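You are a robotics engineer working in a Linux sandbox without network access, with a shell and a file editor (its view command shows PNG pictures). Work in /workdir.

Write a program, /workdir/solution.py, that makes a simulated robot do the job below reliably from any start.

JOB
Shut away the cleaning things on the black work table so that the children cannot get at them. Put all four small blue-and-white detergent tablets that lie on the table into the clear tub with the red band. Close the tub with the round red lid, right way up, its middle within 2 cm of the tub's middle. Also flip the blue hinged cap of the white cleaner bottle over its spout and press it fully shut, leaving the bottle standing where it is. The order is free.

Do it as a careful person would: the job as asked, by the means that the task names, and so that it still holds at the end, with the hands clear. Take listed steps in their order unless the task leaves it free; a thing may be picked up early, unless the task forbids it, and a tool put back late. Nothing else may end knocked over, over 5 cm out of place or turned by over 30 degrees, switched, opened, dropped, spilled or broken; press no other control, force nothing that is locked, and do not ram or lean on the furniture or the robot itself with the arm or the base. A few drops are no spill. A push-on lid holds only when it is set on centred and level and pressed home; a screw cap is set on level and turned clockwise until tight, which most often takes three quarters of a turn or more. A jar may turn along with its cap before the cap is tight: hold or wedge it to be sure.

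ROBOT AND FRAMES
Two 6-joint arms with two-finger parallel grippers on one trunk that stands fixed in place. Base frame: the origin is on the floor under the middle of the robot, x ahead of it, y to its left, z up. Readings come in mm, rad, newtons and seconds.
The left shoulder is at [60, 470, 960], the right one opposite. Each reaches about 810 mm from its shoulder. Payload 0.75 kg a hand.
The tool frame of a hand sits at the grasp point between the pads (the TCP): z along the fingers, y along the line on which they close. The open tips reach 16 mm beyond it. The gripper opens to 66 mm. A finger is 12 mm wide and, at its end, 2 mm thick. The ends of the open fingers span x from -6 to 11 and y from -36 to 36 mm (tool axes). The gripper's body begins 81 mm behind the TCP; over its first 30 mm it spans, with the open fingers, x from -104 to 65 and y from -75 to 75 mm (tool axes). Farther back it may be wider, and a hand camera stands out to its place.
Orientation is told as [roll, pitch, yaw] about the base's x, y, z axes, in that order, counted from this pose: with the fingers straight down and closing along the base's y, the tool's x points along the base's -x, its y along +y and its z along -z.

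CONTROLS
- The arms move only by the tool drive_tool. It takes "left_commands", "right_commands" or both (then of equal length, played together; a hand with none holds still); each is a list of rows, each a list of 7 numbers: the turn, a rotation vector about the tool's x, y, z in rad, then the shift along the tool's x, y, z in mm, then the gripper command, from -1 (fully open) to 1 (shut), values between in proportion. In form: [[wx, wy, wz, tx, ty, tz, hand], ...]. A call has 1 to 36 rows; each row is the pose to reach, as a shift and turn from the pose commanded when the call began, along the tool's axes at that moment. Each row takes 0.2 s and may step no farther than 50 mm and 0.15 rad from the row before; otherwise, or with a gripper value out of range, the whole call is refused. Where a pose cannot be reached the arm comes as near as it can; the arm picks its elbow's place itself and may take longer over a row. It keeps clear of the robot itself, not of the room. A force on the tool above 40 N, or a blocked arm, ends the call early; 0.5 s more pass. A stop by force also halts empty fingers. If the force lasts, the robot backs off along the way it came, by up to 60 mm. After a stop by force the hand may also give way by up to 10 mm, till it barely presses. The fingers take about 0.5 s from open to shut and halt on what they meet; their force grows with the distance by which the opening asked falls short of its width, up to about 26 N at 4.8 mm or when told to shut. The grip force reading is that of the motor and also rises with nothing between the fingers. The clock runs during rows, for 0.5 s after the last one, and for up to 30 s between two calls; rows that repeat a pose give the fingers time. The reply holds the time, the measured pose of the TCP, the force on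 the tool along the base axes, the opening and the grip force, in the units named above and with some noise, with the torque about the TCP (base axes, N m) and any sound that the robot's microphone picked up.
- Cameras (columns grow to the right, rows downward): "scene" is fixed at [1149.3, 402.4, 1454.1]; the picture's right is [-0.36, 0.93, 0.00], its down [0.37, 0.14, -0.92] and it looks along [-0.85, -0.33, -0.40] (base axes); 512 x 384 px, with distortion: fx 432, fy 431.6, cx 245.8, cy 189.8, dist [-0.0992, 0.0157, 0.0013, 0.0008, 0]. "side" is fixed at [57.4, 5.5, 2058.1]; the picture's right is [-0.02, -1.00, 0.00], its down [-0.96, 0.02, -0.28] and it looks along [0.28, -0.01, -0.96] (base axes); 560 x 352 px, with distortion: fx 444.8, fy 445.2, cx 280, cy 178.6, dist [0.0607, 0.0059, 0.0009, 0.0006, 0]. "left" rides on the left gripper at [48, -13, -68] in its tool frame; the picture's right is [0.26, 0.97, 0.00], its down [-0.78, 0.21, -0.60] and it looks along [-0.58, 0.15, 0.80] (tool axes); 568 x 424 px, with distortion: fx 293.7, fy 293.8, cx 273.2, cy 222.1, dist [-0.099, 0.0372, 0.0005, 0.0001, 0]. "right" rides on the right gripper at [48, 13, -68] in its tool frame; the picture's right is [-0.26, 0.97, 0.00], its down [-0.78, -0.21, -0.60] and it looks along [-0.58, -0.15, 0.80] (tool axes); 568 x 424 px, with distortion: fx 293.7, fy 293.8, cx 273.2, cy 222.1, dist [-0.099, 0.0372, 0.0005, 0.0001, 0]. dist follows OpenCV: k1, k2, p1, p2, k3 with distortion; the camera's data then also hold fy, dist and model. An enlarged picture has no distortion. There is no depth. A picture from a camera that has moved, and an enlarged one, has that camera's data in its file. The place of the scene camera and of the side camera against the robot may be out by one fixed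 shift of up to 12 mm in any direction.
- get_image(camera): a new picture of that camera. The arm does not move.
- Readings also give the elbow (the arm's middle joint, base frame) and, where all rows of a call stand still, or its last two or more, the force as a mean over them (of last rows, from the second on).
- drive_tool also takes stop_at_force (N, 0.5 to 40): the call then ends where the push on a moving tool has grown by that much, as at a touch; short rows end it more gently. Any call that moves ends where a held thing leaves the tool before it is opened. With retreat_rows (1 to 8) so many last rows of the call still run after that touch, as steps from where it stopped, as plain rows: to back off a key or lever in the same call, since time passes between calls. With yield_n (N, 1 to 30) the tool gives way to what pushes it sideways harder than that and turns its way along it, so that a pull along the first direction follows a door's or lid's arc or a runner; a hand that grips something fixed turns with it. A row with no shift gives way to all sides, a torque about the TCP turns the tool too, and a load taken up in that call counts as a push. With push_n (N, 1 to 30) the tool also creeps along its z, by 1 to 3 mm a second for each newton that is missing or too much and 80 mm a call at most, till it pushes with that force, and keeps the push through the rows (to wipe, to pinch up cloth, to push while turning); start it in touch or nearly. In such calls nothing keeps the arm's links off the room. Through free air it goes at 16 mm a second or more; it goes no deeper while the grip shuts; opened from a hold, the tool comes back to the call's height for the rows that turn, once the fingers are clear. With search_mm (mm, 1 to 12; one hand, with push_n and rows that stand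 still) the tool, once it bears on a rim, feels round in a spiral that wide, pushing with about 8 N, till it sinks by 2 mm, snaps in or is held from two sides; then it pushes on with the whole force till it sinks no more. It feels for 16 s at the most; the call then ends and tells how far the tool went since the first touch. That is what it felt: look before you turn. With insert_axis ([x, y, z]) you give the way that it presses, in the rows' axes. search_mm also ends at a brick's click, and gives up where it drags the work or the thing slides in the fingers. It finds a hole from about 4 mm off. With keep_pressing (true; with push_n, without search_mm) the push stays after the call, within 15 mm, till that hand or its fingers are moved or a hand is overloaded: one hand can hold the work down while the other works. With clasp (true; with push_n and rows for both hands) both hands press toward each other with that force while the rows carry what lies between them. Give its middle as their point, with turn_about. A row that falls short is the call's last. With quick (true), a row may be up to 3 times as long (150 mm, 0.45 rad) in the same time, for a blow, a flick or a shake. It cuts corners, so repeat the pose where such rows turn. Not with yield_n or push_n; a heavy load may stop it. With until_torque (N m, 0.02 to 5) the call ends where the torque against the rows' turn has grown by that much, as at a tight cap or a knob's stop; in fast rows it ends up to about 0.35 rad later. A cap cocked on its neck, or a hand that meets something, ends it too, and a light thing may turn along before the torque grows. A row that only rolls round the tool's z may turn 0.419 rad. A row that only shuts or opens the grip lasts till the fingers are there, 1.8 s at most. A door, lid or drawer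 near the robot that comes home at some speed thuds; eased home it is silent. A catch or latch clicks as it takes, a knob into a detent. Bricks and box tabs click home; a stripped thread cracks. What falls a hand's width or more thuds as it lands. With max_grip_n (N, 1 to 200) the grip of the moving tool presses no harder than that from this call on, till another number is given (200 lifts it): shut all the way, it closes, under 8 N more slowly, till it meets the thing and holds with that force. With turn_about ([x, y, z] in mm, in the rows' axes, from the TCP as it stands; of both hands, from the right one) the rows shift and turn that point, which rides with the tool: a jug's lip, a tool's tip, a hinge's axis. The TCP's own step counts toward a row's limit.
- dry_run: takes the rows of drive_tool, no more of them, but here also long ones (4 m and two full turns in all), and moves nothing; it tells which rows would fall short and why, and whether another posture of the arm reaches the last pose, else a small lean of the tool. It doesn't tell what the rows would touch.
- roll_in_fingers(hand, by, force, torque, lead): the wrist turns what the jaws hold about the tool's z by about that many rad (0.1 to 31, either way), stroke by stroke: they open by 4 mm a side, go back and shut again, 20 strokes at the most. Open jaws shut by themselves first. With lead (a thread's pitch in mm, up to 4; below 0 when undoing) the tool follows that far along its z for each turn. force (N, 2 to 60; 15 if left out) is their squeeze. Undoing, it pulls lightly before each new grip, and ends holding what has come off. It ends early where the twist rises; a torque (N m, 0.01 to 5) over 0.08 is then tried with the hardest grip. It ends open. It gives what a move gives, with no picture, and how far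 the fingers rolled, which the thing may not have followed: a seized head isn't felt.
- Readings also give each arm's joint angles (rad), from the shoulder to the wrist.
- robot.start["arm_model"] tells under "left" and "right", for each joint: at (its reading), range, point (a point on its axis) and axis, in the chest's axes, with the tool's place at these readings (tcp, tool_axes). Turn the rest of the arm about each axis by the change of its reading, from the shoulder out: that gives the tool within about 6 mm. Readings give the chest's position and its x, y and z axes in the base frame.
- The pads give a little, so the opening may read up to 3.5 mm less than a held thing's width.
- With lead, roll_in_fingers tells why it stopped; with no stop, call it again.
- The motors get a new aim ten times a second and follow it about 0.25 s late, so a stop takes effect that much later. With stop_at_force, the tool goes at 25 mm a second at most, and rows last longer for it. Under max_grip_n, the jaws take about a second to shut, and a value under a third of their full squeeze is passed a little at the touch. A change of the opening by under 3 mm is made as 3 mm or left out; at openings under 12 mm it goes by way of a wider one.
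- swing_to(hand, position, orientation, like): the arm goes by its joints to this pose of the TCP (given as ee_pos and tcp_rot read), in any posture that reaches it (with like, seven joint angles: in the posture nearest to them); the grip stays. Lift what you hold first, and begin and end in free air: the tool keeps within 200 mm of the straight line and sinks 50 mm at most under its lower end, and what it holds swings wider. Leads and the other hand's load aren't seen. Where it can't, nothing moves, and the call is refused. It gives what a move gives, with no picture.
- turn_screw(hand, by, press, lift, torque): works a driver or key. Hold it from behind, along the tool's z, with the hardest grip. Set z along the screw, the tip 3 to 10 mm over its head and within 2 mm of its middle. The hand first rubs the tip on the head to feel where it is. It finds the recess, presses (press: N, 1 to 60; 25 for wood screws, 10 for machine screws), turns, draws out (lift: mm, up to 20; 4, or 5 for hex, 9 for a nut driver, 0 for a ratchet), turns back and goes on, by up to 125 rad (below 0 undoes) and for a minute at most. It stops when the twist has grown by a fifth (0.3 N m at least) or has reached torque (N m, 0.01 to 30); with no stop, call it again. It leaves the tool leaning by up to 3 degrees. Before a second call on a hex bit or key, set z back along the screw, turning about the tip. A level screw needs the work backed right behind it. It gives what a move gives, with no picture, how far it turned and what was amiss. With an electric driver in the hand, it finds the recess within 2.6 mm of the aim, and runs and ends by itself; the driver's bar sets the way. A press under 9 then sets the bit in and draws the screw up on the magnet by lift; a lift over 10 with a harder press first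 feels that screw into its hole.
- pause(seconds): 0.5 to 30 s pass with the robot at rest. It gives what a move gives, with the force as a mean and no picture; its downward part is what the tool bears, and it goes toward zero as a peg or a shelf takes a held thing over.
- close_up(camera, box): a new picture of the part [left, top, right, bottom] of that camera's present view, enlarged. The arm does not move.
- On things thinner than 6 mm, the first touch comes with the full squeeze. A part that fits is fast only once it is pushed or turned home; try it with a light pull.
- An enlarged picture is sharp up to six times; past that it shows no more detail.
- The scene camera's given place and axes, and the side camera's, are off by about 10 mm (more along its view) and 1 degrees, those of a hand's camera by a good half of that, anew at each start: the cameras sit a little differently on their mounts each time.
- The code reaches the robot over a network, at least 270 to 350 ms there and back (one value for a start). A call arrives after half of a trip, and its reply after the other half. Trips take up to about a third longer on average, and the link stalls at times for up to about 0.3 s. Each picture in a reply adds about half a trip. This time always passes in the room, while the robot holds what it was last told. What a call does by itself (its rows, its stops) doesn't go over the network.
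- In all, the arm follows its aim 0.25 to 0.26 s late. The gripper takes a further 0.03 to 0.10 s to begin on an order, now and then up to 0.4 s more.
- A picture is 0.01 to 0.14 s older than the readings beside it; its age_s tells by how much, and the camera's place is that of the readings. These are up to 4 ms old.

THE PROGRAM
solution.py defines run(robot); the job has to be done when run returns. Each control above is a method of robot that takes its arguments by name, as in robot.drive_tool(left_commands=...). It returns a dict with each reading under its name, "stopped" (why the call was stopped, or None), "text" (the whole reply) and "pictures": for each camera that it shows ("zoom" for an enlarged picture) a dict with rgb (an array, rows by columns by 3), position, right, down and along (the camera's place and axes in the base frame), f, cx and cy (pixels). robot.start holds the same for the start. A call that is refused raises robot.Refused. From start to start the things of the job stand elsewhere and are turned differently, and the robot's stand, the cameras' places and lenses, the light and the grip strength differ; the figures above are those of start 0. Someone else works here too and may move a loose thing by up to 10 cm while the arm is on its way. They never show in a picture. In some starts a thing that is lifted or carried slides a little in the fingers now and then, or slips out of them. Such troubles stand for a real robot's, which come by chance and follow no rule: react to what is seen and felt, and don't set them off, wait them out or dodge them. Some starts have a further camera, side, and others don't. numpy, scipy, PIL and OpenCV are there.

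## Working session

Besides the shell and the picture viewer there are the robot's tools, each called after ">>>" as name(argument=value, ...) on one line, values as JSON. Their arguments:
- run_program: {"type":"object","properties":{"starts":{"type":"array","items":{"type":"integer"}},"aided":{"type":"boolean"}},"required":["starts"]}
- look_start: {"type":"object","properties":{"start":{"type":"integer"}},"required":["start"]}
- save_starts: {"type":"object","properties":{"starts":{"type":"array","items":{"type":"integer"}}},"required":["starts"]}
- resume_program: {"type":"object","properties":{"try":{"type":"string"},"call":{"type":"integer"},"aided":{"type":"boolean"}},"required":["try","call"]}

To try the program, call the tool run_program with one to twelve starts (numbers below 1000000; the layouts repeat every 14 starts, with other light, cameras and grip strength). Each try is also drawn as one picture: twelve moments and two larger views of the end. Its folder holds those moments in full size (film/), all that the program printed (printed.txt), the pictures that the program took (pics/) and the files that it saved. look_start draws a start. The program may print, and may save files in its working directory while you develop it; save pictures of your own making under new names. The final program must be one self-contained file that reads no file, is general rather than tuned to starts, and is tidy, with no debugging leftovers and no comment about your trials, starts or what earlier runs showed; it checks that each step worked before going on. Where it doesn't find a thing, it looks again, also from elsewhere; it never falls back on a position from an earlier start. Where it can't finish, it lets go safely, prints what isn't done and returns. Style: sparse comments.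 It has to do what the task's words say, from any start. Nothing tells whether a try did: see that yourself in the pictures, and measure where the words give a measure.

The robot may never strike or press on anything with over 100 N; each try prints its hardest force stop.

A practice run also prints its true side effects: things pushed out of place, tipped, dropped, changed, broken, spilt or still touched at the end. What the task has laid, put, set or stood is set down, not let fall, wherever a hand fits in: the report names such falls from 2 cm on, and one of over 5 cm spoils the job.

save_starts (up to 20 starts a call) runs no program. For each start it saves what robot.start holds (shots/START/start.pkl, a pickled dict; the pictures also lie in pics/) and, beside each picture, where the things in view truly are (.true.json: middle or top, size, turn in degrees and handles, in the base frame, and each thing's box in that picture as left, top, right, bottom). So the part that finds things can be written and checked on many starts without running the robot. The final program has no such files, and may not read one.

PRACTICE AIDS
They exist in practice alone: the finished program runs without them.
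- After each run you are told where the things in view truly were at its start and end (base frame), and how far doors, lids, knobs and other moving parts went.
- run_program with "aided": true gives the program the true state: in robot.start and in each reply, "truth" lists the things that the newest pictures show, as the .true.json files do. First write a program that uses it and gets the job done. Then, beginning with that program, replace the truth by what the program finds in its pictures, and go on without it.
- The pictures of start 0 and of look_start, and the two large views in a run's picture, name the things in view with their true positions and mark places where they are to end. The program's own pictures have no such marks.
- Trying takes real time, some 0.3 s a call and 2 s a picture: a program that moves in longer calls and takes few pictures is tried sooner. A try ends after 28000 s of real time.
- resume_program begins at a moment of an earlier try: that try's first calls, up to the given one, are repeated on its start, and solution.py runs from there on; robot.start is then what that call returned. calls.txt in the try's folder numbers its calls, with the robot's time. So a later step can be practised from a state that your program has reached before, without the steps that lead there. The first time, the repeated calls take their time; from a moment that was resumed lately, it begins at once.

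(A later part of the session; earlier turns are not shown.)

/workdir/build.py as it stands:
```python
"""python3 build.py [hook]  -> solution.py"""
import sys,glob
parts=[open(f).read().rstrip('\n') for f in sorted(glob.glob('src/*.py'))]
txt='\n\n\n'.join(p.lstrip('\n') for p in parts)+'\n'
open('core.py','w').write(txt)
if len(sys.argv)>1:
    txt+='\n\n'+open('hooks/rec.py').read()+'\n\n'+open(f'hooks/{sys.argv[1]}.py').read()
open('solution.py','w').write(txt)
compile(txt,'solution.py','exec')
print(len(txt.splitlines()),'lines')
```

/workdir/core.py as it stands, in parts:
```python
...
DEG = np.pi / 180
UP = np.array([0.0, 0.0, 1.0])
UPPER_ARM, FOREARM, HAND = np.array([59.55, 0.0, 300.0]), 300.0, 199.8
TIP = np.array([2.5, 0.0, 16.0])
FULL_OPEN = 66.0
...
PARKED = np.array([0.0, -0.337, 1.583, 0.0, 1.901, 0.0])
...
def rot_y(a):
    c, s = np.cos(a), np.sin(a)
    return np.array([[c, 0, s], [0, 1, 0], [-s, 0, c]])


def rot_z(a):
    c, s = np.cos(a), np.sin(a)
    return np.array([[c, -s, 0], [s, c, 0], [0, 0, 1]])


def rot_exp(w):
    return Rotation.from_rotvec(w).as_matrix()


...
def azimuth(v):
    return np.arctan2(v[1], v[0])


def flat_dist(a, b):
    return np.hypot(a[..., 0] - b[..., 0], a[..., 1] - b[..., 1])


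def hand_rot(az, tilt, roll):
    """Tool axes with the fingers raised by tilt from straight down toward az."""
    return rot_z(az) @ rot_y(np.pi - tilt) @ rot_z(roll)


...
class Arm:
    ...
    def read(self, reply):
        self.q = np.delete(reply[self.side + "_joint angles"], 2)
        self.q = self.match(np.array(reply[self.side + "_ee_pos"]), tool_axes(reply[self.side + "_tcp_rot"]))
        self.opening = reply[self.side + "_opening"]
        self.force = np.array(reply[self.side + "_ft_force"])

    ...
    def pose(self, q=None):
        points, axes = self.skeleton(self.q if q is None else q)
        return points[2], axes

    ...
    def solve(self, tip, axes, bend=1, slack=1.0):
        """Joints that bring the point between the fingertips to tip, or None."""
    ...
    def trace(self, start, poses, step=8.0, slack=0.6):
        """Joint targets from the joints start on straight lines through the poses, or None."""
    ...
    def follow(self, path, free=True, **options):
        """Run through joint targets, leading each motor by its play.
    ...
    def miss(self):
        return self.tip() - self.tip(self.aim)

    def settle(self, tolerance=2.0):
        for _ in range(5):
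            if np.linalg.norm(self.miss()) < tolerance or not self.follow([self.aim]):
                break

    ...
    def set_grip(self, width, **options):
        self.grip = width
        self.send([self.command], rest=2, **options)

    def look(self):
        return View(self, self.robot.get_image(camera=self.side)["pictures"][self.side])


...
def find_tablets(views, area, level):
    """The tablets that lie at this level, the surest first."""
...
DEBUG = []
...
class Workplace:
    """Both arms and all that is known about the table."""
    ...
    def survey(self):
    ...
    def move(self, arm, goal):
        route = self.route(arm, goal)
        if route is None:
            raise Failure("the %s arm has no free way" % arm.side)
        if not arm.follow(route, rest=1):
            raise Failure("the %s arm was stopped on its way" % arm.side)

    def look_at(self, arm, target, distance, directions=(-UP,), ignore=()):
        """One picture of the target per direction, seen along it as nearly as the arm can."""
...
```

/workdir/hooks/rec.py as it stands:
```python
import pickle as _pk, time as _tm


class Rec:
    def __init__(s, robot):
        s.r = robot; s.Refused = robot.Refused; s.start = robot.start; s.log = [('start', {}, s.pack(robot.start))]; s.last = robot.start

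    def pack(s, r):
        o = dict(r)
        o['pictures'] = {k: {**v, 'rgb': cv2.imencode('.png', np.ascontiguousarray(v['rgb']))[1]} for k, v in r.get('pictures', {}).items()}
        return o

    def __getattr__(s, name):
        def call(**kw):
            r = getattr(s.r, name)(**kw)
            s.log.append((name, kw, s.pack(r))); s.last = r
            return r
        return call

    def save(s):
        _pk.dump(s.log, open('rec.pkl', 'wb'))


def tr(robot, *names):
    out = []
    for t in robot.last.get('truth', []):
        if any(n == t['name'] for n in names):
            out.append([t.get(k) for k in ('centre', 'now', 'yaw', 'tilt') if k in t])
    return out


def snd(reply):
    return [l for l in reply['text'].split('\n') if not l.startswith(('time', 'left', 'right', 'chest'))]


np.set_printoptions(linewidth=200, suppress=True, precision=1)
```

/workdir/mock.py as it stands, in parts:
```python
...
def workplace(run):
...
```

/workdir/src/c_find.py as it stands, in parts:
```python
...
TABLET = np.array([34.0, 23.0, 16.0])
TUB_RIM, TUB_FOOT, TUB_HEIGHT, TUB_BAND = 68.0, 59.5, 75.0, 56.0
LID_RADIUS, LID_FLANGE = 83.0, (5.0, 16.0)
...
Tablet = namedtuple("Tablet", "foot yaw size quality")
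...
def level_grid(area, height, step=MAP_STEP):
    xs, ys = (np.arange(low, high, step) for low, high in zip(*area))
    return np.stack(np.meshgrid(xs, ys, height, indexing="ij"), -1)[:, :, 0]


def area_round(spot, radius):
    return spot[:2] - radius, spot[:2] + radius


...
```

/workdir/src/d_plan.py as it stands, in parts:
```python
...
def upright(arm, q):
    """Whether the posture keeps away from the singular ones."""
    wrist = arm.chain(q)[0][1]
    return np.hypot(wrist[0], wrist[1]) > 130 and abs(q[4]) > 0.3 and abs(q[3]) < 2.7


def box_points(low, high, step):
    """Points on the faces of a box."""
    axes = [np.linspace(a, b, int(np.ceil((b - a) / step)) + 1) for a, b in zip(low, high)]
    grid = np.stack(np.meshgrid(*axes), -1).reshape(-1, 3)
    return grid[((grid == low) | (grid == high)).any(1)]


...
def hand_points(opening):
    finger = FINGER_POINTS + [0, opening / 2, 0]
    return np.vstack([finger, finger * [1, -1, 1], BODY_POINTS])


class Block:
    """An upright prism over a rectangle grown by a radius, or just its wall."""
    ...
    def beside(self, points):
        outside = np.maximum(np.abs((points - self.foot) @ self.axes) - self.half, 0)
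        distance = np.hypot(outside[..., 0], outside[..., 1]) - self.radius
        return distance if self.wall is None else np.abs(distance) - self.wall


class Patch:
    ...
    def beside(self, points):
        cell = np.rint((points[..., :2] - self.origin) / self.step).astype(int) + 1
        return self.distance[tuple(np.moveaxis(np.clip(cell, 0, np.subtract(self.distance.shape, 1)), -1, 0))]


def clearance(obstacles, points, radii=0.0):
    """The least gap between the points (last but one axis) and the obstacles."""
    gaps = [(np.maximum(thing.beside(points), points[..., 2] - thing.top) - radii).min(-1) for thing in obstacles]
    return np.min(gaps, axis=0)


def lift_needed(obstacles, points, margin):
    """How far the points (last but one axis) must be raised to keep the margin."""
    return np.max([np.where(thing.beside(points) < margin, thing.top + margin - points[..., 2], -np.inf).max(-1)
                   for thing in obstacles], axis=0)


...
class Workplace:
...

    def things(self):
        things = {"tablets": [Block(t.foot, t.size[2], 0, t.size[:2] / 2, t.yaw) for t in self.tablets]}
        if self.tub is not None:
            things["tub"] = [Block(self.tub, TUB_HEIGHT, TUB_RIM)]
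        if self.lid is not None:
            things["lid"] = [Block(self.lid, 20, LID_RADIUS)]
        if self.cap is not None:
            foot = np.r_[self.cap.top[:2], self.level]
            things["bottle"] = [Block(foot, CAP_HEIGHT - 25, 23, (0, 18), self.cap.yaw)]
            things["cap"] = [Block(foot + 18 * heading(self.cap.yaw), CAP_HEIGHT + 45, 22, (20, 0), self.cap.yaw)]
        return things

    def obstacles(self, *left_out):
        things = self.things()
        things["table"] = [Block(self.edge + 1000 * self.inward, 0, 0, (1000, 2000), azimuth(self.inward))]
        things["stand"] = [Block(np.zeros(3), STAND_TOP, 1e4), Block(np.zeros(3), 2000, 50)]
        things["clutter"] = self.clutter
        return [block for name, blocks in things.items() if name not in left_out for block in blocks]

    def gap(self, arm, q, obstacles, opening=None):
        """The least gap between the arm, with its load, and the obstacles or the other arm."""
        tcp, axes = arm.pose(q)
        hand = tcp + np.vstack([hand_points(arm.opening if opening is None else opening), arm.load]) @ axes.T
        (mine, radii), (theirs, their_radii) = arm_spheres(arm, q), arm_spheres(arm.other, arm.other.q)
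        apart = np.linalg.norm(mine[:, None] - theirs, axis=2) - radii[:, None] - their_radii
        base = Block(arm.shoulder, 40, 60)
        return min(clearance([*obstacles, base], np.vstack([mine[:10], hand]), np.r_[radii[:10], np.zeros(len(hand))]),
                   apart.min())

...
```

```bash
cd /workdir && cat > src/f_tablets.py <<'E'
# ---------------------------------------------------------------- the tablets

TABLET_GRIP, CARRY_HEIGHT = 12.0, 108.0


def ways_down(arm, tip, axes, height):
    """Joint paths from this height to the tip: along the fingers, and more steeply."""
    for share in (1, 0.5, 0):
        way = share * axes[:, 2] - (1 - share) * UP
        start = tip + way * (height - tip[2]) / way[2]
        path = arm.trace(arm.solve(start, axes, slack=0.6), [(tip, axes)], 7.0, 0.5)
        if path and upright(arm, path[0]):
            yield path


def plan_grasp(work, arm, tablet):
    """The cheapest Grasp of the tablet, or None."""
    obstacles = work.obstacles("table", without=tablet)
    options = []
    for quarter, pitch, skew, lean in itertools.product(range(4), range(-45, 46, 5), (0, -15, 15), (0, -8, 8)):
        size = tablet.size[[quarter % 2, 1 - quarter % 2, 2]]
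        frame = rot_z(tablet.yaw + (90 * quarter + skew) * DEG) @ rot_exp([lean * DEG, 0, 0])
        axes = frame @ rot_y(np.pi - pitch * DEG)
        jaws = size[1] + 18 + abs(skew) / 2
        tip = tablet.foot + UP * max(4 - ((hand_points(jaws) - TIP) @ axes[2]).min(), size[2] / 2 - 3)
        q = arm.solve(tip, axes)
        if q is None or not upright(arm, q) or tip[2] > tablet.foot[2] + size[2] - 6:
            continue
        load = (box_points(-size / 2, size / 2, 9) @ frame.T + tablet.foot + size[2] / 2 * UP - tip) @ axes + TIP
        load[:, 1] -= load[:, 1].mean()
        cost = (0.3 * size[1] + 0.1 * abs(pitch) + 0.01 * pitch ** 2 + 0.4 * abs(skew) + 1.2 * abs(lean)
                + 1.5 * np.abs(q - arm.q).max() + 1.5 * max(0, 18 - work.gap(arm, q, obstacles, jaws)))
        options.append((cost, tip, axes, jaws, size[1], load))
    for cost, tip, axes, jaws, width, load in sorted(options, key=lambda option: option[0])[:150]:
        for path in ways_down(arm, tip, axes, work.level + CARRY_HEIGHT):
            if all(work.gap(arm, q, obstacles, jaws) > 5 for q in path[::-2]):
                return Grasp(cost, path, jaws, width, load)
    return None


Grasp = namedtuple("Grasp", "cost path jaws width load")


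def plan_set_down(work, arm, load, jaws, spots, costs, supports, obstacles):
    """The lowest way to let go of the load over one of the spots: how far it is from lying there, and the path."""
    shape = np.vstack([hand_points(jaws), load]) - TIP
    options = []
    for turn, tilt, roll in itertools.product(range(-180, 180, 20), range(0, 41, 5), range(-180, 180, 30)):
        if tilt == 0 and turn != 0:
            continue
        axes = hand_rot(azimuth(spots.mean(0) - arm.shoulder) + turn * DEG, tilt * DEG, roll * DEG)
        points, middle = shape @ axes.T, axes @ (load.mean(0) - TIP)
        tips = spots - middle * [1, 1, 0] + (2 - points[:, 2].min()) * UP
        near = np.linalg.norm(tips - (HAND + TIP[2]) * axes[:, 2] - arm.shoulder, axis=1) < UPPER_ARM[2] + FOREARM + 6
        if not near.any():
            continue
        tips = tips[near]
        if supports:
            low = points[points[:, 2] < TUB_HEIGHT + 5]
            tips += np.maximum(lift_needed(supports, tips[:, None] + low, 4), 0)[:, None] * UP
        falls = tips[:, 2] + middle[2] - spots[near, 2] - TABLET[2] / 2
        options += [(fall + cost + 0.08 * tilt, fall, tip, axes) for fall, cost, tip in zip(falls, costs[near], tips)]
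    for _, fall, tip, axes in sorted(options, key=lambda option: option[0]):
        q = arm.solve(tip, axes, slack=0.6)
        if q is None or not upright(arm, q) or work.gap(arm, q, obstacles, jaws, load) < 10:
            continue
        for path in ways_down(arm, tip, axes, work.level + CARRY_HEIGHT):
            if all(work.gap(arm, q, obstacles, jaws, load) > 8 and
                   (not supports or work.gap(arm, q, supports, jaws, load) > 2.5) for q in path):
                return fall, path
    return np.inf, None


def plan_packing(work, arm, load, jaws):
    spots = level_grid(area_round(work.tub, 42), work.level + TUB_FLOOR, 6.0).reshape(-1, 3)
    spots = spots[flat_dist(spots, work.tub) < 42]
    costs = -0.12 * flat_dist(spots, work.tub)
    return plan_set_down(work, arm, load, jaws, spots, costs, work.inside(), work.obstacles("tub", "table"))
E
python3 - <<'E'
import re
p='/workdir/src/d_plan.py';s=open(p).read()
s=s.replace('''    def things(self):
        things = {"tablets": [Block(t.foot, t.size[2], 0, t.size[:2] / 2, t.yaw) for t in self.tablets]}
''','''    def things(self, without=None):
        things = {"tablets": [tablet_block(tablet) for tablet in self.tablets if tablet is not without]}
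''')
s=s.replace('''    def obstacles(self, *left_out):
        things = self.things()
''','''    def inside(self):
        """The tub's wall and what lies in it."""
        return [Block(self.tub, TUB_HEIGHT, TUB_RIM - 1.5, wall=3), Block(self.tub, 30, TUB_FOOT + 3, wall=5),
                *map(tablet_block, self.packed)]

    def obstacles(self, *left_out, without=None):
        things = self.things(without)
''')
s=s.replace('''    def gap(self, arm, q, obstacles, opening=None):''','''    def gap(self, arm, q, obstacles, opening=None, load=None):''')
s=s.replace('''        hand = tcp + np.vstack([hand_points(arm.opening if opening is None else opening), arm.load]) @ axes.T
''','''        hand = hand_points(arm.opening if opening is None else opening)
        hand = tcp + np.vstack([hand, arm.load if load is None else load]) @ axes.T
''')
s=s.replace('''def clearance(obstacles''','''def tablet_block(tablet):
    return Block(tablet.foot, tablet.size[2], 0, tablet.size[:2] / 2, tablet.yaw)


def clearance(obstacles''')
open(p,'w').write(s)
p='/workdir/src/c_find.py';s=open(p).read()
s=s.replace("TUB_RIM, TUB_FOOT, TUB_HEIGHT, TUB_BAND = 68.0, 59.5, 75.0, 56.0","TUB_RIM, TUB_FOOT, TUB_HEIGHT, TUB_BAND, TUB_FLOOR = 68.0, 59.5, 75.0, 56.0, 5.0")
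open(p,'w').write(s)
E
python3 build.py && cat > t.py <<'E'
from mock import *
def desc(arm,q):
    ax=arm.pose(q)[1];return 'tilt %d q6 %.1f'%(np.arccos(-ax[2,2])/DEG,q[5])
for k in map(int,sys.argv[1:]):
    w=workplace(f'sv/{k}')
    print('==',k,'tub dist',[int(flat_dist(w.tub,a.shoulder)) for a in w.arms])
    for t in list(w.tablets):
        t0=time.time()
        gs=[plan_grasp(w,a,t) for a in w.arms];t1=time.time()
        s='  tab %s '%t.foot[:2].round()+' | '.join('-' if g is None else 'c%.0f w%d %s'%(g.cost,g.width,desc(a,g.path[-1])) for a,g in zip(w.arms,gs))
        a=min(w.arms,key=lambda a:flat_dist(w.tub,a.shoulder));g=gs[w.arms.index(a)] or gs[1-w.arms.index(a)]
        fall,path=plan_packing(w,a,g.load,g.width+9)
        if path:
            tcp,ax=a.pose(path[-1]);c=tcp+ax@g.load.mean(0)
            print(s,' -> fall %.0f'%fall,(c-w.tub)[:2].round(),desc(a,path[-1]),'t %.1f %.1f'%(t1-t0,time.time()-t1))
            base=w.level+TUB_FLOOR+16*sum(tablet_block(p).beside(c)<=0 for p in w.packed)
            w.packed.append(Tablet(np.r_[c[:2],base],azimuth(ax[:,1])+(np.pi/2 if g.width<30 else 0),TABLET,1))
        else: print(s,'none')
        w.tablets=[x for x in w.tablets if x is not t]
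E
(python3 t.py 0 1 2 3 4 5 6 > o1.txt & python3 t.py 7 8 9 10 11 12 13 > o2.txt; wait); cat o1.txt o2.txt
```

```text
1127 lines
== 0 tub dist [605, 711]
  tab [602. 236.] c15 w34 tilt 15 q6 0.0 | -  -> fall 8 [  6. -36.] tilt 25 q6 2.3 t 0.2 1.8
  tab [379. -88.] c27 w34 tilt 19 q6 2.9 | c16 w23 tilt 0 q6 -2.3  -> fall 9 [30.  6.] tilt 25 q6 -1.8 t 0.4 2.5
  tab [338. -40.] c16 w34 tilt 14 q6 -0.2 | c8 w23 tilt 0 q6 0.6  -> fall 15 [ -6. -12.] tilt 20 q6 2.9 t 0.4 2.9
  tab [322. 106.] c8 w23 tilt 0 q6 -0.7 | c17 w23 tilt 19 q6 2.7  -> fall 21 [12. 18.] tilt 19 q6 -0.3 t 0.4 3.2
== 1 tub dist [671, 617]
  tab [527. 198.] c14 w34 tilt 10 q6 1.2 | -  -> fall 8 [30. 18.] tilt 29 q6 -2.8 t 0.2 1.2
  tab [ 341. -292.] - | c8 w23 tilt 0 q6 0.9  -> fall 14 [6. 6.] tilt 20 q6 0.3 t 0.4 1.7
  tab [396. -98.] c29 w23 tilt 26 q6 0.0 | c12 w34 tilt 4 q6 0.3  -> fall 24 [36. -6.] tilt 29 q6 -1.9 t 0.3 2.1
  tab [ 430. -169.] - | c27 w23 tilt 35 q6 -1.6  -> fall 20 [30.  6.] tilt 35 q6 -2.3 t 0.3 2.5
== 2 tub dist [547, 759]
  tab [273. -30.] c11 w23 tilt 9 q6 -1.0 | c9 w23 tilt 0 q6 0.1  -> fall 3 [  6. -24.] tilt 9 q6 -0.7 t 0.5 3.1
  tab [497. 334.] c9 w23 tilt 0 q6 1.5 | -  -> fall 3 [ 0. 18.] tilt 4 q6 -0.4 t 0.4 4.6
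== 7 tub dist [557, 791]
  tab [454. -66.] c38 w34 tilt 40 q6 1.0 | c18 w34 tilt 19 q6 0.9  -> fall 8 [ 12. -36.] tilt 25 q6 2.3 t 0.3 3.1
  tab [402.  49.] c28 w23 tilt 10 q6 -2.7 | c24 w34 tilt 20 q6 0.2  -> fall 2 [18.  6.] tilt 9 q6 -2.8 t 0.3 3.6
  tab [404. 108.] c14 w23 tilt 20 q6 0.2 | c24 w34 tilt 29 q6 0.1  -> fall 13 [-18. -18.] tilt 15 q6 -2.7 t 0.3 4.4
  tab [555. 358.] c9 w23 tilt 0 q6 1.1 | -  -> fall 19 [-12.  18.] tilt 5 q6 -0.2 t 0.3 5.2
== 8 tub dist [568, 689]
  tab [350.  63.] c12 w34 tilt 0 q6 0.7 | c20 w23 tilt 24 q6 2.7  -> fall 5 [ 12. -24.] tilt 15 q6 2.7 t 0.4 2.4
  tab [573. 263.] c10 w23 tilt 10 q6 0.3 | -  -> fall 5 [ 6. 12.] tilt 10 q6 -0.3 t 0.2 3.3
  tab [322. 142.] c8 w23 tilt 0 q6 -0.8 | c22 w23 tilt 30 q6 -0.3  -> fall 19 [-24. -12.] tilt 15 q6 0.5 t 0.5 4.8
  tab [340. -76.] c17 w23 tilt 25 q6 -1.0 | c8 w23 tilt 0 q6 -0.3  -> fall 20 [30. 12.] tilt 15 q6 1.2 t 0.4 5.2
== 9 tub dist [640, 739]
  tab [376. 152.] c8 w23 tilt 0 q6 -0.7 | c35 w23 tilt 40 q6 -0.5  -> fall 9 [ 12. -30.] tilt 29 q6 2.7 t 0.5 1.2
  tab [338.  20.] c14 w34 tilt 9 q6 -1.0 | c20 w34 tilt 10 q6 -0.5  -> fall 17 [36. -6.] tilt 29 q6 -2.2 t 0.5 1.4
  tab [338. -29.] c12 w23 tilt 15 q6 -0.9 | c8 w23 tilt 0 q6 -0.3  -> fall 20 [  6. -12.] tilt 25 q6 -0.0 t 0.5 1.7
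  tab [608. 303.] c26 w23 tilt 9 q6 1.3 | -  -> fall 20 [18. 12.] tilt 25 q6 -0.2 t 0.2 1.9
== 10 tub dist [596, 719]
  tab [319.  65.] c8 w23 tilt 0 q6 -0.5 | c12 w23 tilt 14 q6 -0.6  -> fall 5 [ 6. -6.] tilt 15 q6 1.6 t 0.4 1.8
  tab [403. 140.] c9 w23 tilt 4 q6 0.9 | -  -> fall 21 [ 30. -18.] tilt 20 q6 -1.6 t 0.5 2.8
  tab [318. 115.] c8 w23 tilt 0 q6 -0.8 | c17 w23 tilt 19 q6 2.8  -> fall 21 [-18. -18.] tilt 15 q6 0.7 t 0.4 3.1
  tab [607. 222.] c22 w23 tilt 16 q6 0.4 | -  -> fall 19 [24. 18.] tilt 24 q6 2.9 t 0.2 3.6
== 11 tub dist [527, 706]
  tab [569. 260.] c28 w23 tilt 29 q6 -0.7 | -  -> fall 7 [-12. -24.] tilt 10 q6 -1.4 t 0.3 3.9
  tab [ 311. -127.] c17 w23 tilt 25 q6 0.1 | c9 w23 tilt 0 q6 -1.1  -> fall 6 [12. 24.] tilt 10 q6 1.8 t 0.4 5.1
  tab [325. 202.] c9 w23 tilt 0 q6 -1.3 | c38 w23 tilt 45 q6 0.2  -> fall 10 [ 30. -12.] tilt 20 q6 -2.7 t 0.4 6.0
  tab [258. 259.] c8 w23 tilt 0 q6 0.5 | -  -> fall 18 [-24.  18.] tilt 10 q6 2.7 t 0.3 7.1
== 12 tub dist [659, 784]
  tab [388. -98.] c21 w23 tilt 29 q6 -0.7 | c8 w23 tilt 0 q6 -0.7  -> fall 13 [36. -6.] tilt 35 q6 -2.8 t 0.4 0.7
  tab [351.  20.] c12 w34 tilt 4 q6 0.1 | c10 w23 tilt 10 q6 0.4  -> fall 26 [ 24. -30.] tilt 40 q6 2.6 t 0.5 0.9
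  tab [352. 114.] c8 w23 tilt 0 q6 0.5 | c21 w34 tilt 25 q6 -0.2  -> fall 22 [ 12. -18.] tilt 30 q6 -2.7 t 0.4 1.1
  tab [627. 210.] c22 w34 tilt 24 q6 -0.9 | -  -> fall 26 [ 24. -30.] tilt 40 q6 2.6 t 0.1 1.4
== 13 tub dist [597, 719]/workdir/t.py:3: RuntimeWarning: invalid value encountered in arccos
  ax=arm.pose(q)[1];return 'tilt %d q6 %.1f'%(np.arccos(-ax[2,2])/DEG,q[5])
Traceback (most recent call last):
  File "/workdir/t.py", line 10, in <module>
    s='  tab %s '%t.foot[:2].round()+' | '.join('-' if g is None else 'c%.0f w%d %s'%(g.cost,g.width,desc(a,g.path[-1])) for a,g in zip(w.arms,gs))
                                     ~~~~~~~~~~^^^^^^^^^^^^^^^^^^^^^^^^^^^^^^^^^^^^^^^^^^^^^^^^^^^^^^^^^^^^^^^^^^^^^^^^^^^^^^^^^^^^^^^^^^^^^^^^^^^^
  File "/workdir/t.py", line 10, in <genexpr>
    s='  tab %s '%t.foot[:2].round()+' | '.join('-' if g is None else 'c%.0f w%d %s'%(g.cost,g.width,desc(a,g.path[-1])) for a,g in zip(w.arms,gs))
                                                                                                     ~~~~^^^^^^^^^^^^^^
  File "/workdir/t.py", line 3, in desc
    ax=arm.pose(q)[1];return 'tilt %d q6 %.1f'%(np.arccos(-ax[2,2])/DEG,q[5])
                             ~~~~~~~~~~~~~~~~~^~~~~~~~~~~~~~~~~~~~~~~~~~~~~~~
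ValueError: cannot convert float NaN to integer
/workdir/t.py:3: RuntimeWarning: invalid value encountered in arccos
  ax=arm.pose(q)[1];return 'tilt %d q6 %.1f'%(np.arccos(-ax[2,2])/DEG,q[5])
Traceback (most recent call last):
  File "/workdir/t.py", line 10, in <module>
    s='  tab %s '%t.foot[:2].round()+' | '.join('-' if g is None else 'c%.0f w%d %s'%(g.cost,g.width,desc(a,g.path[-1])) for a,g in zip(w.arms,gs))
                                     ~~~~~~~~~~^^^^^^^^^^^^^^^^^^^^^^^^^^^^^^^^^^^^^^^^^^^^^^^^^^^^^^^^^^^^^^^^^^^^^^^^^^^^^^^^^^^^^^^^^^^^^^^^^^^^
  File "/workdir/t.py", line 10, in <genexpr>
    s='  tab %s '%t.foot[:2].round()+' | '.join('-' if g is None else 'c%.0f w%d %s'%(g.cost,g.width,desc(a,g.path[-1])) for a,g in zip(w.arms,gs))
                                                                                                     ~~~~^^^^^^^^^^^^^^
  File "/workdir/t.py", line 3, in desc
    ax=arm.pose(q)[1];return 'tilt %d q6 %.1f'%(np.arccos(-ax[2,2])/DEG,q[5])
                             ~~~~~~~~~~~~~~~~~^~~~~~~~~~~~~~~~~~~~~~~~~~~~~~~
ValueError: cannot convert float NaN to integer
```

```bash
cd /workdir && cat mont.py; for r in runs/01[2-6]_start14; do echo $r; diff -q <(tail -33 $r/solution.py) <(tail -33 hooks/exp4.py); ls $r/pics | grep png | tail -n +25 | tr '\n' ' '; echo; done
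```

```text
import sys,cv2,numpy as np
def mont(files,out,cols=3,scale=1.0,labels=None):
    ims=[cv2.imread(f) if isinstance(f,str) else f for f in files]
    ims=[cv2.resize(i,None,fx=scale,fy=scale,interpolation=cv2.INTER_AREA if scale<1 else cv2.INTER_CUBIC) for i in ims]
    h=max(i.shape[0] for i in ims);w=max(i.shape[1] for i in ims)
    rows=(len(ims)+cols-1)//cols
    M=np.zeros((rows*h,cols*w,3),np.uint8)
    for k,i in enumerate(ims):
        M[k//cols*h:k//cols*h+i.shape[0],k%cols*w:k%cols*w+i.shape[1]]=i
        lab=labels[k] if labels else (files[k].split('/')[-1][:-4] if isinstance(files[k],str) else str(k))
        cv2.putText(M,lab,(k%cols*w+4,k//cols*h+16),0,0.5,(0,0,0),3)
        cv2.putText(M,lab,(k%cols*w+4,k//cols*h+16),0,0.5,(0,255,255),1)
    cv2.imwrite(out,M)
if __name__=='__main__':
    mont(sys.argv[4:],sys.argv[1],int(sys.argv[2]),float(sys.argv[3]))
runs/012_start14
Files /dev/fd/63 and /dev/fd/62 differ
059_right.png 061_right.png 064_left.png 070_left.png 072_left.png 074_left.png 077_left.png 079_left.png 081_left.png 084_left.png 086_left.png 088_left.png 102_left.png 104_left.png 106_left.png 109_left.png 
runs/013_start14
Files /dev/fd/63 and /dev/fd/62 differ

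runs/014_start14
063_left.png 065_left.png 068_right.png 074_left.png 077_right.png 078_left.png 080_right.png 082_right.png 085_right.png 086_left.png 088_right.png 091_right.png 093_right.png 094_left.png 096_right.png 097_left.png 100_right.png 102_right.png 103_left.png 
runs/015_start14
Files /dev/fd/63 and /dev/fd/62 differ
063_left.png 065_left.png 073_left.png 080_right.png 083_right.png 085_right.png 094_right.png 096_right.png 099_right.png 101_right.png 102_left.png 116_right.png 126_right.png 128_right.png 131_right.png 133_right.png 134_left.png 149_right.png 163_right.png 166_right.png 168_right.png 170_right.png 171_left.png 186_right.png 200_right.png 202_right.png 205_right.png 207_right.png 208_left.png 223_right.png 236_right.png 238_right.png 240_right.png 242_right.png 243_left.png 258_right.png 272_right.png 274_right.png 276_right.png 278_right.png 279_left.png 
runs/016_start14
Files /dev/fd/63 and /dev/fd/62 differ
063_left.png 065_left.png 074_left.png 083_right.png 089_right.png 095_right.png 097_right.png 099_right.png 102_right.png 103_left.png 113_right.png 115_right.png 117_right.png 119_right.png 121_right.png 124_right.png 
```

```bash
cd /workdir && P=runs/014_start14/pics; python3 mont.py v/a.png 3 0.8 $P/063_left.png $P/074_left.png $P/078_left.png $P/086_left.png $P/093_right.png $P/094_left.png $P/097_left.png $P/102_right.png $P/103_left.png; python3 mont.py v/b.png 4 0.55 $(ls $P/*_right.png | sed -n 2,11p)
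```

```text
(no output)
```

View /workdir/v/a.png

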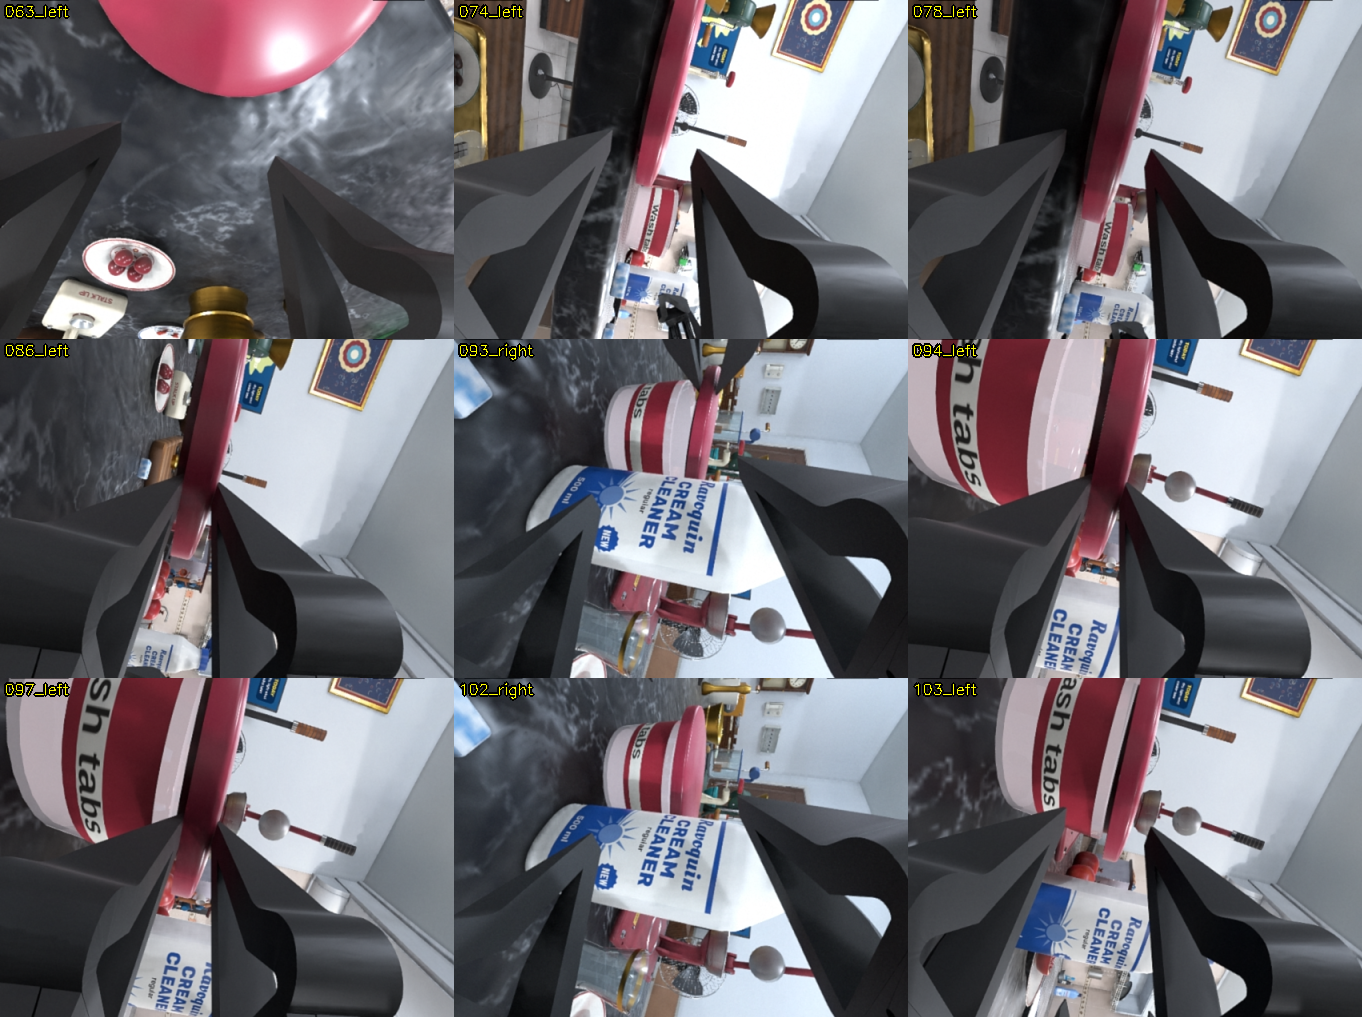

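View /workdir/v/b.png

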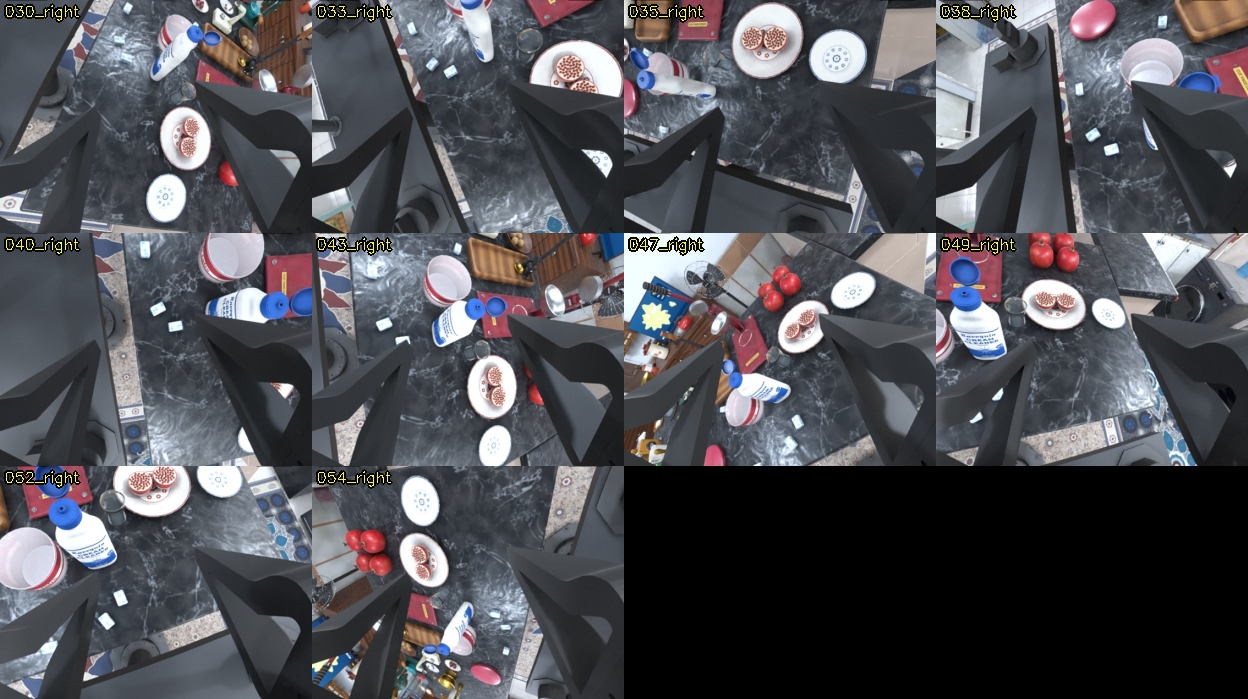

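```bash
cd /workdir && cat > hooks/exp7.py <<'E'
def pick(w, arm, tablet):
    for _ in range(3):
        grasp = plan_grasp(w, arm, tablet)
        there = np.abs(grasp.path[0] - arm.aim).max() < 0.2 and _ > 0
        arm.set_grip(grasp.jaws)
        w.move(arm, grasp.path[0])
        if there: break
        seen = find_tablets([arm.look()], area_round(tablet.foot, 30), w.level)
        if not seen:
            print('not seen', tablet.foot, DEBUG[-1], tr(robot_[0], 'detergent tablet')); break
        print(' refit', seen[0].foot - tablet.foot, (seen[0].yaw - tablet.yaw) / DEG, round(seen[0].quality, 2), end='')
        w.tablets = [seen[0] if t is tablet else t for t in w.tablets]; tablet = seen[0]
    path = grasp.path
    arm.follow(path[1:-3]); arm.follow(path[-3:]); arm.settle(); m = arm.miss()
    arm.set_grip(0, max_grip_n=TABLET_GRIP)
    print(' miss', m, 'w', grasp.width, arm.opening, arm.reply[arm.side + '_finger_force'], end='')
    arm.load = grasp.load; w.tablets = [t for t in w.tablets if t is not tablet]
    ok = arm.follow(path[-2::-1]); arm.look()
    print(' lifted', ok, arm.opening, snd(arm.reply))
    return grasp


robot_ = []


def run(robot):
    robot = Rec(robot); robot_.append(robot)
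    try:
        w = Workplace(robot); w.survey()
        arm = min(w.arms, key=lambda a: flat_dist(w.tub, a.shoulder))
        for tablet in sorted(w.tablets, key=lambda t: flat_dist(t.foot, arm.shoulder)):
            if plan_grasp(w, arm, tablet) is None:
                print('no grasp'); continue
            grasp = pick(w, arm, tablet)
            jaws = arm.opening + 10
            fall, path = plan_packing(w, arm, arm.load, jaws)
            w.move(arm, path[0]); arm.look()
            arm.follow(path[1:-4]); ok = arm.follow(path[-4:]); m = arm.miss(); arm.look()
            tcp, ax = arm.pose(); c = tcp + ax @ arm.load.mean(0)
            arm.set_grip(jaws); s = snd(arm.reply); arm.load = np.zeros((0, 3))
            arm.follow(path[-2::-1]); arm.look()
            print('  fall', round(fall), ok, m, 'at', c - w.tub, s)
            base = w.level + TUB_FLOOR + 16 * sum(tablet_block(p).beside(c) <= 0 for p in w.packed)
            w.packed.append(Tablet(np.r_[c[:2], base], azimuth(ax[:, 1]) + (np.pi / 2 if grasp.width < 30 else 0), TABLET, 1))
            arm.set_grip(FULL_OPEN)
            w.look_at(arm, w.tub + 20 * UP, 230, ignore=('tub',))
            print('  ', [(np.array(t[0]) - w.tub, t[1:]) for t in tr(robot, 'detergent tablet') if flat_dist(np.array(t[0]), w.tub) < 70])
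        w.move(arm, PARKED)
    finally:
        robot.save()
E
python3 build.py exp7
```

```text
1217 lines
```

>>> run_program(starts=[14,16,26], aided=true)

```text
start 14: the program ran to its end; ended at 296 s after 133 calls; force stops 0; side effects: none; picture: runs/018_start14/film.png
truly, at the start (base frame, mm): detergent tablet middle [339.0, -39.0, 936.0], turned -159.0 degrees; detergent tub middle [519.0, 75.0, 966.0], turned -99.0 degrees; detergent tablet middle [323.0, 107.0, 936.0], turned -94.0 degrees; detergent tablet middle [603.0, 237.0, 936.0], turned -112.0 degrees; detergent tablet middle [380.0, -87.0, 936.0], turned 4.0 degrees; red tub lid middle [407.0, 359.0, 937.0], turned 120.0 degrees; cream cleaner flip lid middle [530.0, -70.0, 1142.0], turned to 150.0 degrees (shut 0.0, open 150.0); brass pestle middle [575.0, 635.0, 998.0], turned -90.0 degrees; sour cherry middle [593.0, 401.0, 942.0], turned -90.0 degrees; sour cherry middle [593.0, 378.0, 942.0], turned -90.0 degrees; saucer middle [605.0, 390.0, 937.0], turned -90.0 degrees; sour cherry middle [616.0, 401.0, 942.0], turned -90.0 degrees; side plate middle [620.0, -455.0, 937.0], turned -90.0 degrees; sour cherry middle [616.0, 378.0, 942.0], turned -90.0 degrees; brass mortar middle [640.0, 540.0, 964.0], turned -90.0 degrees; pomegranate half middle [650.0, -294.0, 947.0], turned -90.0 degrees
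truly, at the end (base frame, mm): detergent tablet middle [552.0, 81.0, 940.0], turned -49.0 degrees; detergent tub middle [519.0, 77.0, 966.0], turned -100.0 degrees; detergent tablet middle [535.0, 51.0, 940.0], turned 52.0 degrees; detergent tablet middle [505.0, 56.0, 940.0], turned 66.0 degrees; detergent tablet middle [532.0, 52.0, 956.0], turned 50.0 degrees; red tub lid middle [407.0, 359.0, 937.0], turned 120.0 degrees; cream cleaner flip lid middle [530.0, -70.0, 1142.0], turned to 150.0 degrees (shut 0.0, open 150.0); brass pestle middle [575.0, 635.0, 998.0], turned -90.0 degrees; sour cherry middle [593.0, 401.0, 942.0], turned -90.0 degrees; sour cherry middle [593.0, 378.0, 942.0], turned -90.0 degrees; saucer middle [605.0, 390.0, 937.0], turned -90.0 degrees; sour cherry middle [616.0, 401.0, 942.0], turned -90.0 degrees; sour cherry middle [616.0, 378.0, 942.0], turned -90.0 degrees; side plate middle [620.0, -455.0, 937.0], turned -90.0 degrees; brass mortar middle [640.0, 540.0, 964.0], turned -90.0 degrees; cherry stoner plunger middle [730.0, 380.0, 1071.0], slid to -0.0 (shut 0.0, open 22.0)
truly, parts that move: cream cleaner flip lid turns from 0 (shut) to 150 (open) degrees: 150 at the start, 150 to 150 on the way, 150 at the end; cherry stoner plunger slides from 0 (shut) to 22 (open) mm: -0 at the start, -0 to -0 on the way, -0 at the end
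 refit [-0.2  0.6  0. ] -0.3481692193654037 1.98 miss [-0.7  0.9 -0.6] w 23.0 22.4 9.8 lifted True 22.4 []
  fall 7 True [0.8 0.2 0.7] at [ 12.8 -23.8  20.4] []
   [(array([ 16.1, -22.6,  10.2]), [50.0, 0])]
 refit [ 0.2 -0.1  0. ] 0.07036894924715222 1.98 refit [-0.3 -0.3  0. ] 0.1677951380322707 2.0 miss [-0.9  0.6 -0.7] w 34.0 33.4 10.3 lifted True 33.4 []
  fall 18 True [-0.6 -0.1 -2. ] at [29.4  5.9 29.4] []
   [(array([34.1,  6.4, 10.2]), [-48.0, 0]), (array([ 16.1, -22.6,  10.2]), [50.0, 0])]
 refit [-0.1  0.4  0. ] -0.10735187290187316 1.97 miss [-0.1  0.4  1.3] w 34.0 33.4 9.6 lifted True 33.4 []
  fall 19 True [-0.   0.7 -1.3] at [-12.  -17.3  31. ] []
   [(array([34.1,  7.4, 10.2]), [-49.0, 0]), (array([ 17.1, -21.6,  10.2]), [52.0, 0]), (array([-12.9, -17.6,  10.2]), [66.0, 0])]
 refit [-0.3  1.   0. ] -0.17236509245257753 1.98 miss [ 0.4  1.2 -0.7] w 34.0 33.4 9.9 lifted True 33.4 []
  fall 21 True [0.5 1.  0.4] at [ 12.5 -23.   34.4] []
   [(array([34.1,  7.4, 10.2]), [-49.0, 0]), (array([ 17.1, -22.6,  10.2]), [52.0, 0]), (array([-12.9, -17.6,  10.2]), [66.0, 0]), (array([ 14.1, -21.6,  26.2]), [50.0, 0])]

start 16: the program ran to its end; ended at 287 s after 125 calls; force stops 0; side effects: none; picture: runs/018_start16/film.png
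truly, at the start (base frame, mm): detergent tablet middle [259.0, 123.0, 936.0], turned 147.0 degrees; detergent tub middle [498.0, 149.0, 966.0], turned -14.0 degrees; detergent tablet middle [288.0, 178.0, 936.0], turned 70.0 degrees; detergent tablet middle [493.0, 335.0, 936.0], turned -114.0 degrees; detergent tablet middle [270.0, -29.0, 936.0], turned -123.0 degrees; red tub lid middle [311.0, 328.0, 937.0], turned -96.0 degrees; cream cleaner flip lid middle [480.0, -20.0, 1142.0], turned to 150.0 degrees (shut 0.0, open 150.0); sour cherry middle [543.0, 451.0, 942.0], turned -90.0 degrees; sour cherry middle [543.0, 428.0, 942.0], turned -90.0 degrees; saucer middle [555.0, 440.0, 937.0], turned -90.0 degrees; sour cherry middle [566.0, 451.0, 942.0], turned -90.0 degrees; sour cherry middle [566.0, 428.0, 942.0], turned -90.0 degrees; side plate middle [570.0, -405.0, 937.0], turned -90.0 degrees; brass pestle middle [525.0, 685.0, 998.0], turned -90.0 degrees; brass mortar middle [590.0, 590.0, 964.0], turned -90.0 degrees; cherry stoner plunger middle [680.0, 430.0, 1071.0], slid to -0.0 (shut 0.0, open 22.0)
truly, at the end (base frame, mm): detergent tablet middle [500.0, 123.0, 940.0], turned 111.0 degrees; detergent tub middle [498.0, 149.0, 966.0], turned -14.0 degrees; detergent tablet middle [499.0, 167.0, 940.0], turned 113.0 degrees; detergent tablet middle [532.0, 140.0, 940.0], turned -18.0 degrees; detergent tablet middle [469.0, 133.0, 948.0], turned -171.0 degrees; red tub lid middle [311.0, 328.0, 937.0], turned -96.0 degrees; cream cleaner flip lid middle [480.0, -20.0, 1142.0], turned to 150.0 degrees (shut 0.0, open 150.0); sour cherry middle [543.0, 451.0, 942.0], turned -90.0 degrees; sour cherry middle [543.0, 428.0, 942.0], turned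 -90.0 degrees; saucer middle [555.0, 440.0, 937.0], turned -90.0 degrees; sour cherry middle [566.0, 451.0, 942.0], turned -90.0 degrees; sour cherry middle [566.0, 428.0, 942.0], turned -90.0 degrees; brass pestle middle [525.0, 685.0, 998.0], turned -90.0 degrees; side plate middle [570.0, -405.0, 937.0], turned -90.0 degrees; brass mortar middle [590.0, 590.0, 964.0], turned -90.0 degrees; cherry stoner plunger middle [680.0, 430.0, 1071.0], slid to -0.0 (shut 0.0, open 22.0)
truly, parts that move: cream cleaner flip lid turns from 0 (shut) to 150 (open) degrees: 150 at the start, 150 to 150 on the way, 150 at the end; cherry stoner plunger slides from 0 (shut) to 22 (open) mm: -0 at the start, -0 to -0 on the way, -0 at the end
not seen [291.  176.9 927.1] (array([290.8, 177.2, 927.1]), np.float64(0.9333333333333333), 1.0, np.float32(0.03443334), np.float64(1.0), array([34., 23., 16.])) [[[259.0, 123.0, 936.0], 147.0, 0], [[288.0, 178.0, 936.0], 70.0, 0], [[493.0, 335.0, 936.0], -114.0, 0], [[270.0, -29.0, 936.0], -123.0, 0]]
 miss [0.2 1.4 0.8] w 23.0 22.4 10.2 lifted True 22.4 []
  fall 3 True [0.8 0.6 2.6] at [ 0.7 18.6 18.5] []
   [(array([-1.8, 19.5, 12.9]), [113.0, 0])]
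not seen [262.  122.  927.1] (array([262.5, 121.6, 927.1]), np.float64(0.9333333333333333), 1.0, np.float32(0.049863916), np.float64(1.0), array([34., 23., 16.])) [[[259.0, 123.0, 936.0], 147.0, 0], [[499.0, 167.0, 940.0], 113.0, 0], [[493.0, 335.0, 936.0], -114.0, 0], [[270.0, -29.0, 936.0], -123.0, 0]]
 miss [ 0.5 -0.4  1.2] w 23.0 22.4 9.4 lifted True 22.4 []
  fall 5 True [-0.9  0.3  1.1] at [  5.2 -23.7  18.9] []
   [(array([  2.2, -23.5,  12.9]), [106.0, 0]), (array([-1.8, 19.5, 12.9]), [113.0, 0])]
not seen [496.1 333.1 927.1] (array([496.5, 332.7, 927.1]), np.float64(0.95), 1.0, np.float32(0.040042177), np.float64(1.0), array([34., 23., 16.])) [[[503.0, 124.0, 940.0], 106.0, 0], [[499.0, 167.0, 940.0], 113.0, 0], [[493.0, 335.0, 936.0], -114.0, 0], [[270.0, -29.0, 936.0], -123.0, 0]]
 miss [-0.6  0.8 -0.9] w 23.0 22.4 10.0 lifted True 22.4 []
  fall 17 True [-0.2  1.8  0.1] at [ 35.8 -10.2  29.9] []
   [(array([ -0.8, -24.5,  12.9]), [111.0, 0]), (array([-1.8, 19.5, 12.9]), [113.0, 0]), (array([31.2, -7.5, 12.9]), [-18.0, 0])]
 refit [-0.1  0.   0. ] -0.7754606114266472 1.95 miss [-0.1  1.1 -1.5] w 23.0 22.4 10.3 lifted True 22.4 []
  fall 19 True [-0.6 -0.  -1. ] at [-18.6 -12.   30.5] []
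   [(array([ -0.8, -24.5,  12.9]), [111.0, 0]), (array([-1.8, 19.5, 12.9]), [113.0, 0]), (array([31.2, -7.5, 12.9]), [-18.0, 0]), (array([-31.8, -14.5,  20.9]), [-171.0, 34])]

start 26: the program ran to its end; ended at 287 s after 136 calls; force stops 0; side effects: detergent tablet was let fall 2 cm into its place; picture: runs/018_start26/film.png
truly, at the start (base frame, mm): detergent tablet middle [346.0, 118.0, 936.0], turned -16.0 degrees; detergent tub middle [597.0, 101.0, 966.0], turned 5.0 degrees; detergent tablet middle [345.0, 24.0, 936.0], turned -141.0 degrees; detergent tablet middle [620.0, 215.0, 936.0], turned -156.0 degrees; detergent tablet middle [383.0, -94.0, 936.0], turned 93.0 degrees; red tub lid middle [434.0, 346.0, 937.0], turned 81.0 degrees; cream cleaner flip lid middle [580.0, -70.0, 1142.0], turned to 150.0 degrees (shut 0.0, open 150.0); brass pestle middle [625.0, 635.0, 998.0], turned -90.0 degrees; sour cherry middle [643.0, 401.0, 942.0], turned -90.0 degrees; sour cherry middle [643.0, 378.0, 942.0], turned -90.0 degrees; saucer middle [655.0, 390.0, 937.0], turned -90.0 degrees; sour cherry middle [666.0, 401.0, 942.0], turned -90.0 degrees; side plate middle [670.0, -455.0, 937.0], turned -90.0 degrees; sour cherry middle [666.0, 378.0, 942.0], turned -90.0 degrees; brass mortar middle [690.0, 540.0, 964.0], turned -90.0 degrees
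truly, at the end (base frame, mm): detergent tablet middle [616.0, 73.0, 940.0], turned 117.0 degrees; detergent tub middle [596.0, 101.0, 966.0], turned 5.0 degrees; detergent tablet middle [621.0, 68.0, 956.0], turned 32.0 degrees; detergent tablet middle [594.0, 102.0, 943.0], turned 33.0 degrees; detergent tablet middle [626.0, 126.0, 943.0], turned 141.0 degrees; red tub lid middle [434.0, 346.0, 937.0], turned 81.0 degrees; cream cleaner flip lid middle [580.0, -70.0, 1142.0], turned to 150.0 degrees (shut 0.0, open 150.0); brass pestle middle [625.0, 635.0, 998.0], turned -90.0 degrees; sour cherry middle [643.0, 401.0, 942.0], turned -90.0 degrees; sour cherry middle [643.0, 378.0, 942.0], turned -90.0 degrees; saucer middle [655.0, 390.0, 937.0], turned -90.0 degrees; sour cherry middle [666.0, 401.0, 942.0], turned -90.0 degrees; sour cherry middle [666.0, 378.0, 942.0], turned -90.0 degrees; side plate middle [670.0, -455.0, 937.0], turned -90.0 degrees; brass mortar middle [690.0, 540.0, 964.0], turned -90.0 degrees
truly, parts that move: cream cleaner flip lid turns from 0 (shut) to 150 (open) degrees: 150 at the start, 150 to 150 on the way, 150 at the end; cherry stoner plunger slides from 0 (shut) to 22 (open) mm: -0 at the start, -0 to -0 on the way, -0 at the end
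 refit [-0.8  0.7  0. ] -0.2048644642439229 1.97 miss [ 0.   0.9 -0.1] w 23.0 22.3 10.4 lifted True 22.3 []
  fall 16 True [-0.5  0.6 -1.1] at [ 23.5 -29.4  28.1] []
   [(array([ 15. , -22.1,  12.2]), [118.0, 0])]
 refit [ 0.2 -1.1  0. ] -0.3445686186735077 2.0 refit [-1.   1.7  0. ] 0.3191529685501943 1.97 miss [1.  0.4 1.2] w 34.0 33.3 10.0 lifted True 33.3 []
  fall 26 True [1.3 0.9 0.2] at [ 25.3 -29.1  39. ] []
   [(array([ 15. , -22.1,  12.2]), [118.0, 0]), (array([ 20. , -27.1,  28.2]), [32.0, 0])]
 refit [ 0.6 -0.7  0. ] 0.9936743242986141 1.98 miss [ 1.2  0.7 -1.2] w 34.0 33.3 11.1 lifted True 33.3 []
  fall 28 True [ 0.3  0.9 -0.3] at [ 6.3 -5.1 40.5] []
   [(array([ 15. , -23.1,  12.2]), [118.0, 0]), (array([ 20. , -27.1,  28.2]), [32.0, 0]), (array([-7. ,  6.9, 15.2]), [34.0, 90])]
 refit [ 0.7 -0.3  0. ] 0.1986047074046108 1.98 refit [-0.6  0.6  0. ] -0.20094869925687578 1.97 refit [ 0.4 -0.8  0. ] -0.2491443484912612 1.98 miss [ 1.   1.3 -0.4] w 23.0 22.3 11.3 lifted True 22.3 []
  fall 27 True [ 0.1 -0.2  0.7] at [18.1 11.8 40.4] []
   [(array([ 13. , -22.1,  12.2]), [117.0, 0]), (array([ 18. , -27.1,  28.2]), [32.0, 0]), (array([-9. ,  6.9, 15.2]), [33.0, 90]), (array([23. , 30.9, 15.2]), [141.0, 90])]
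```

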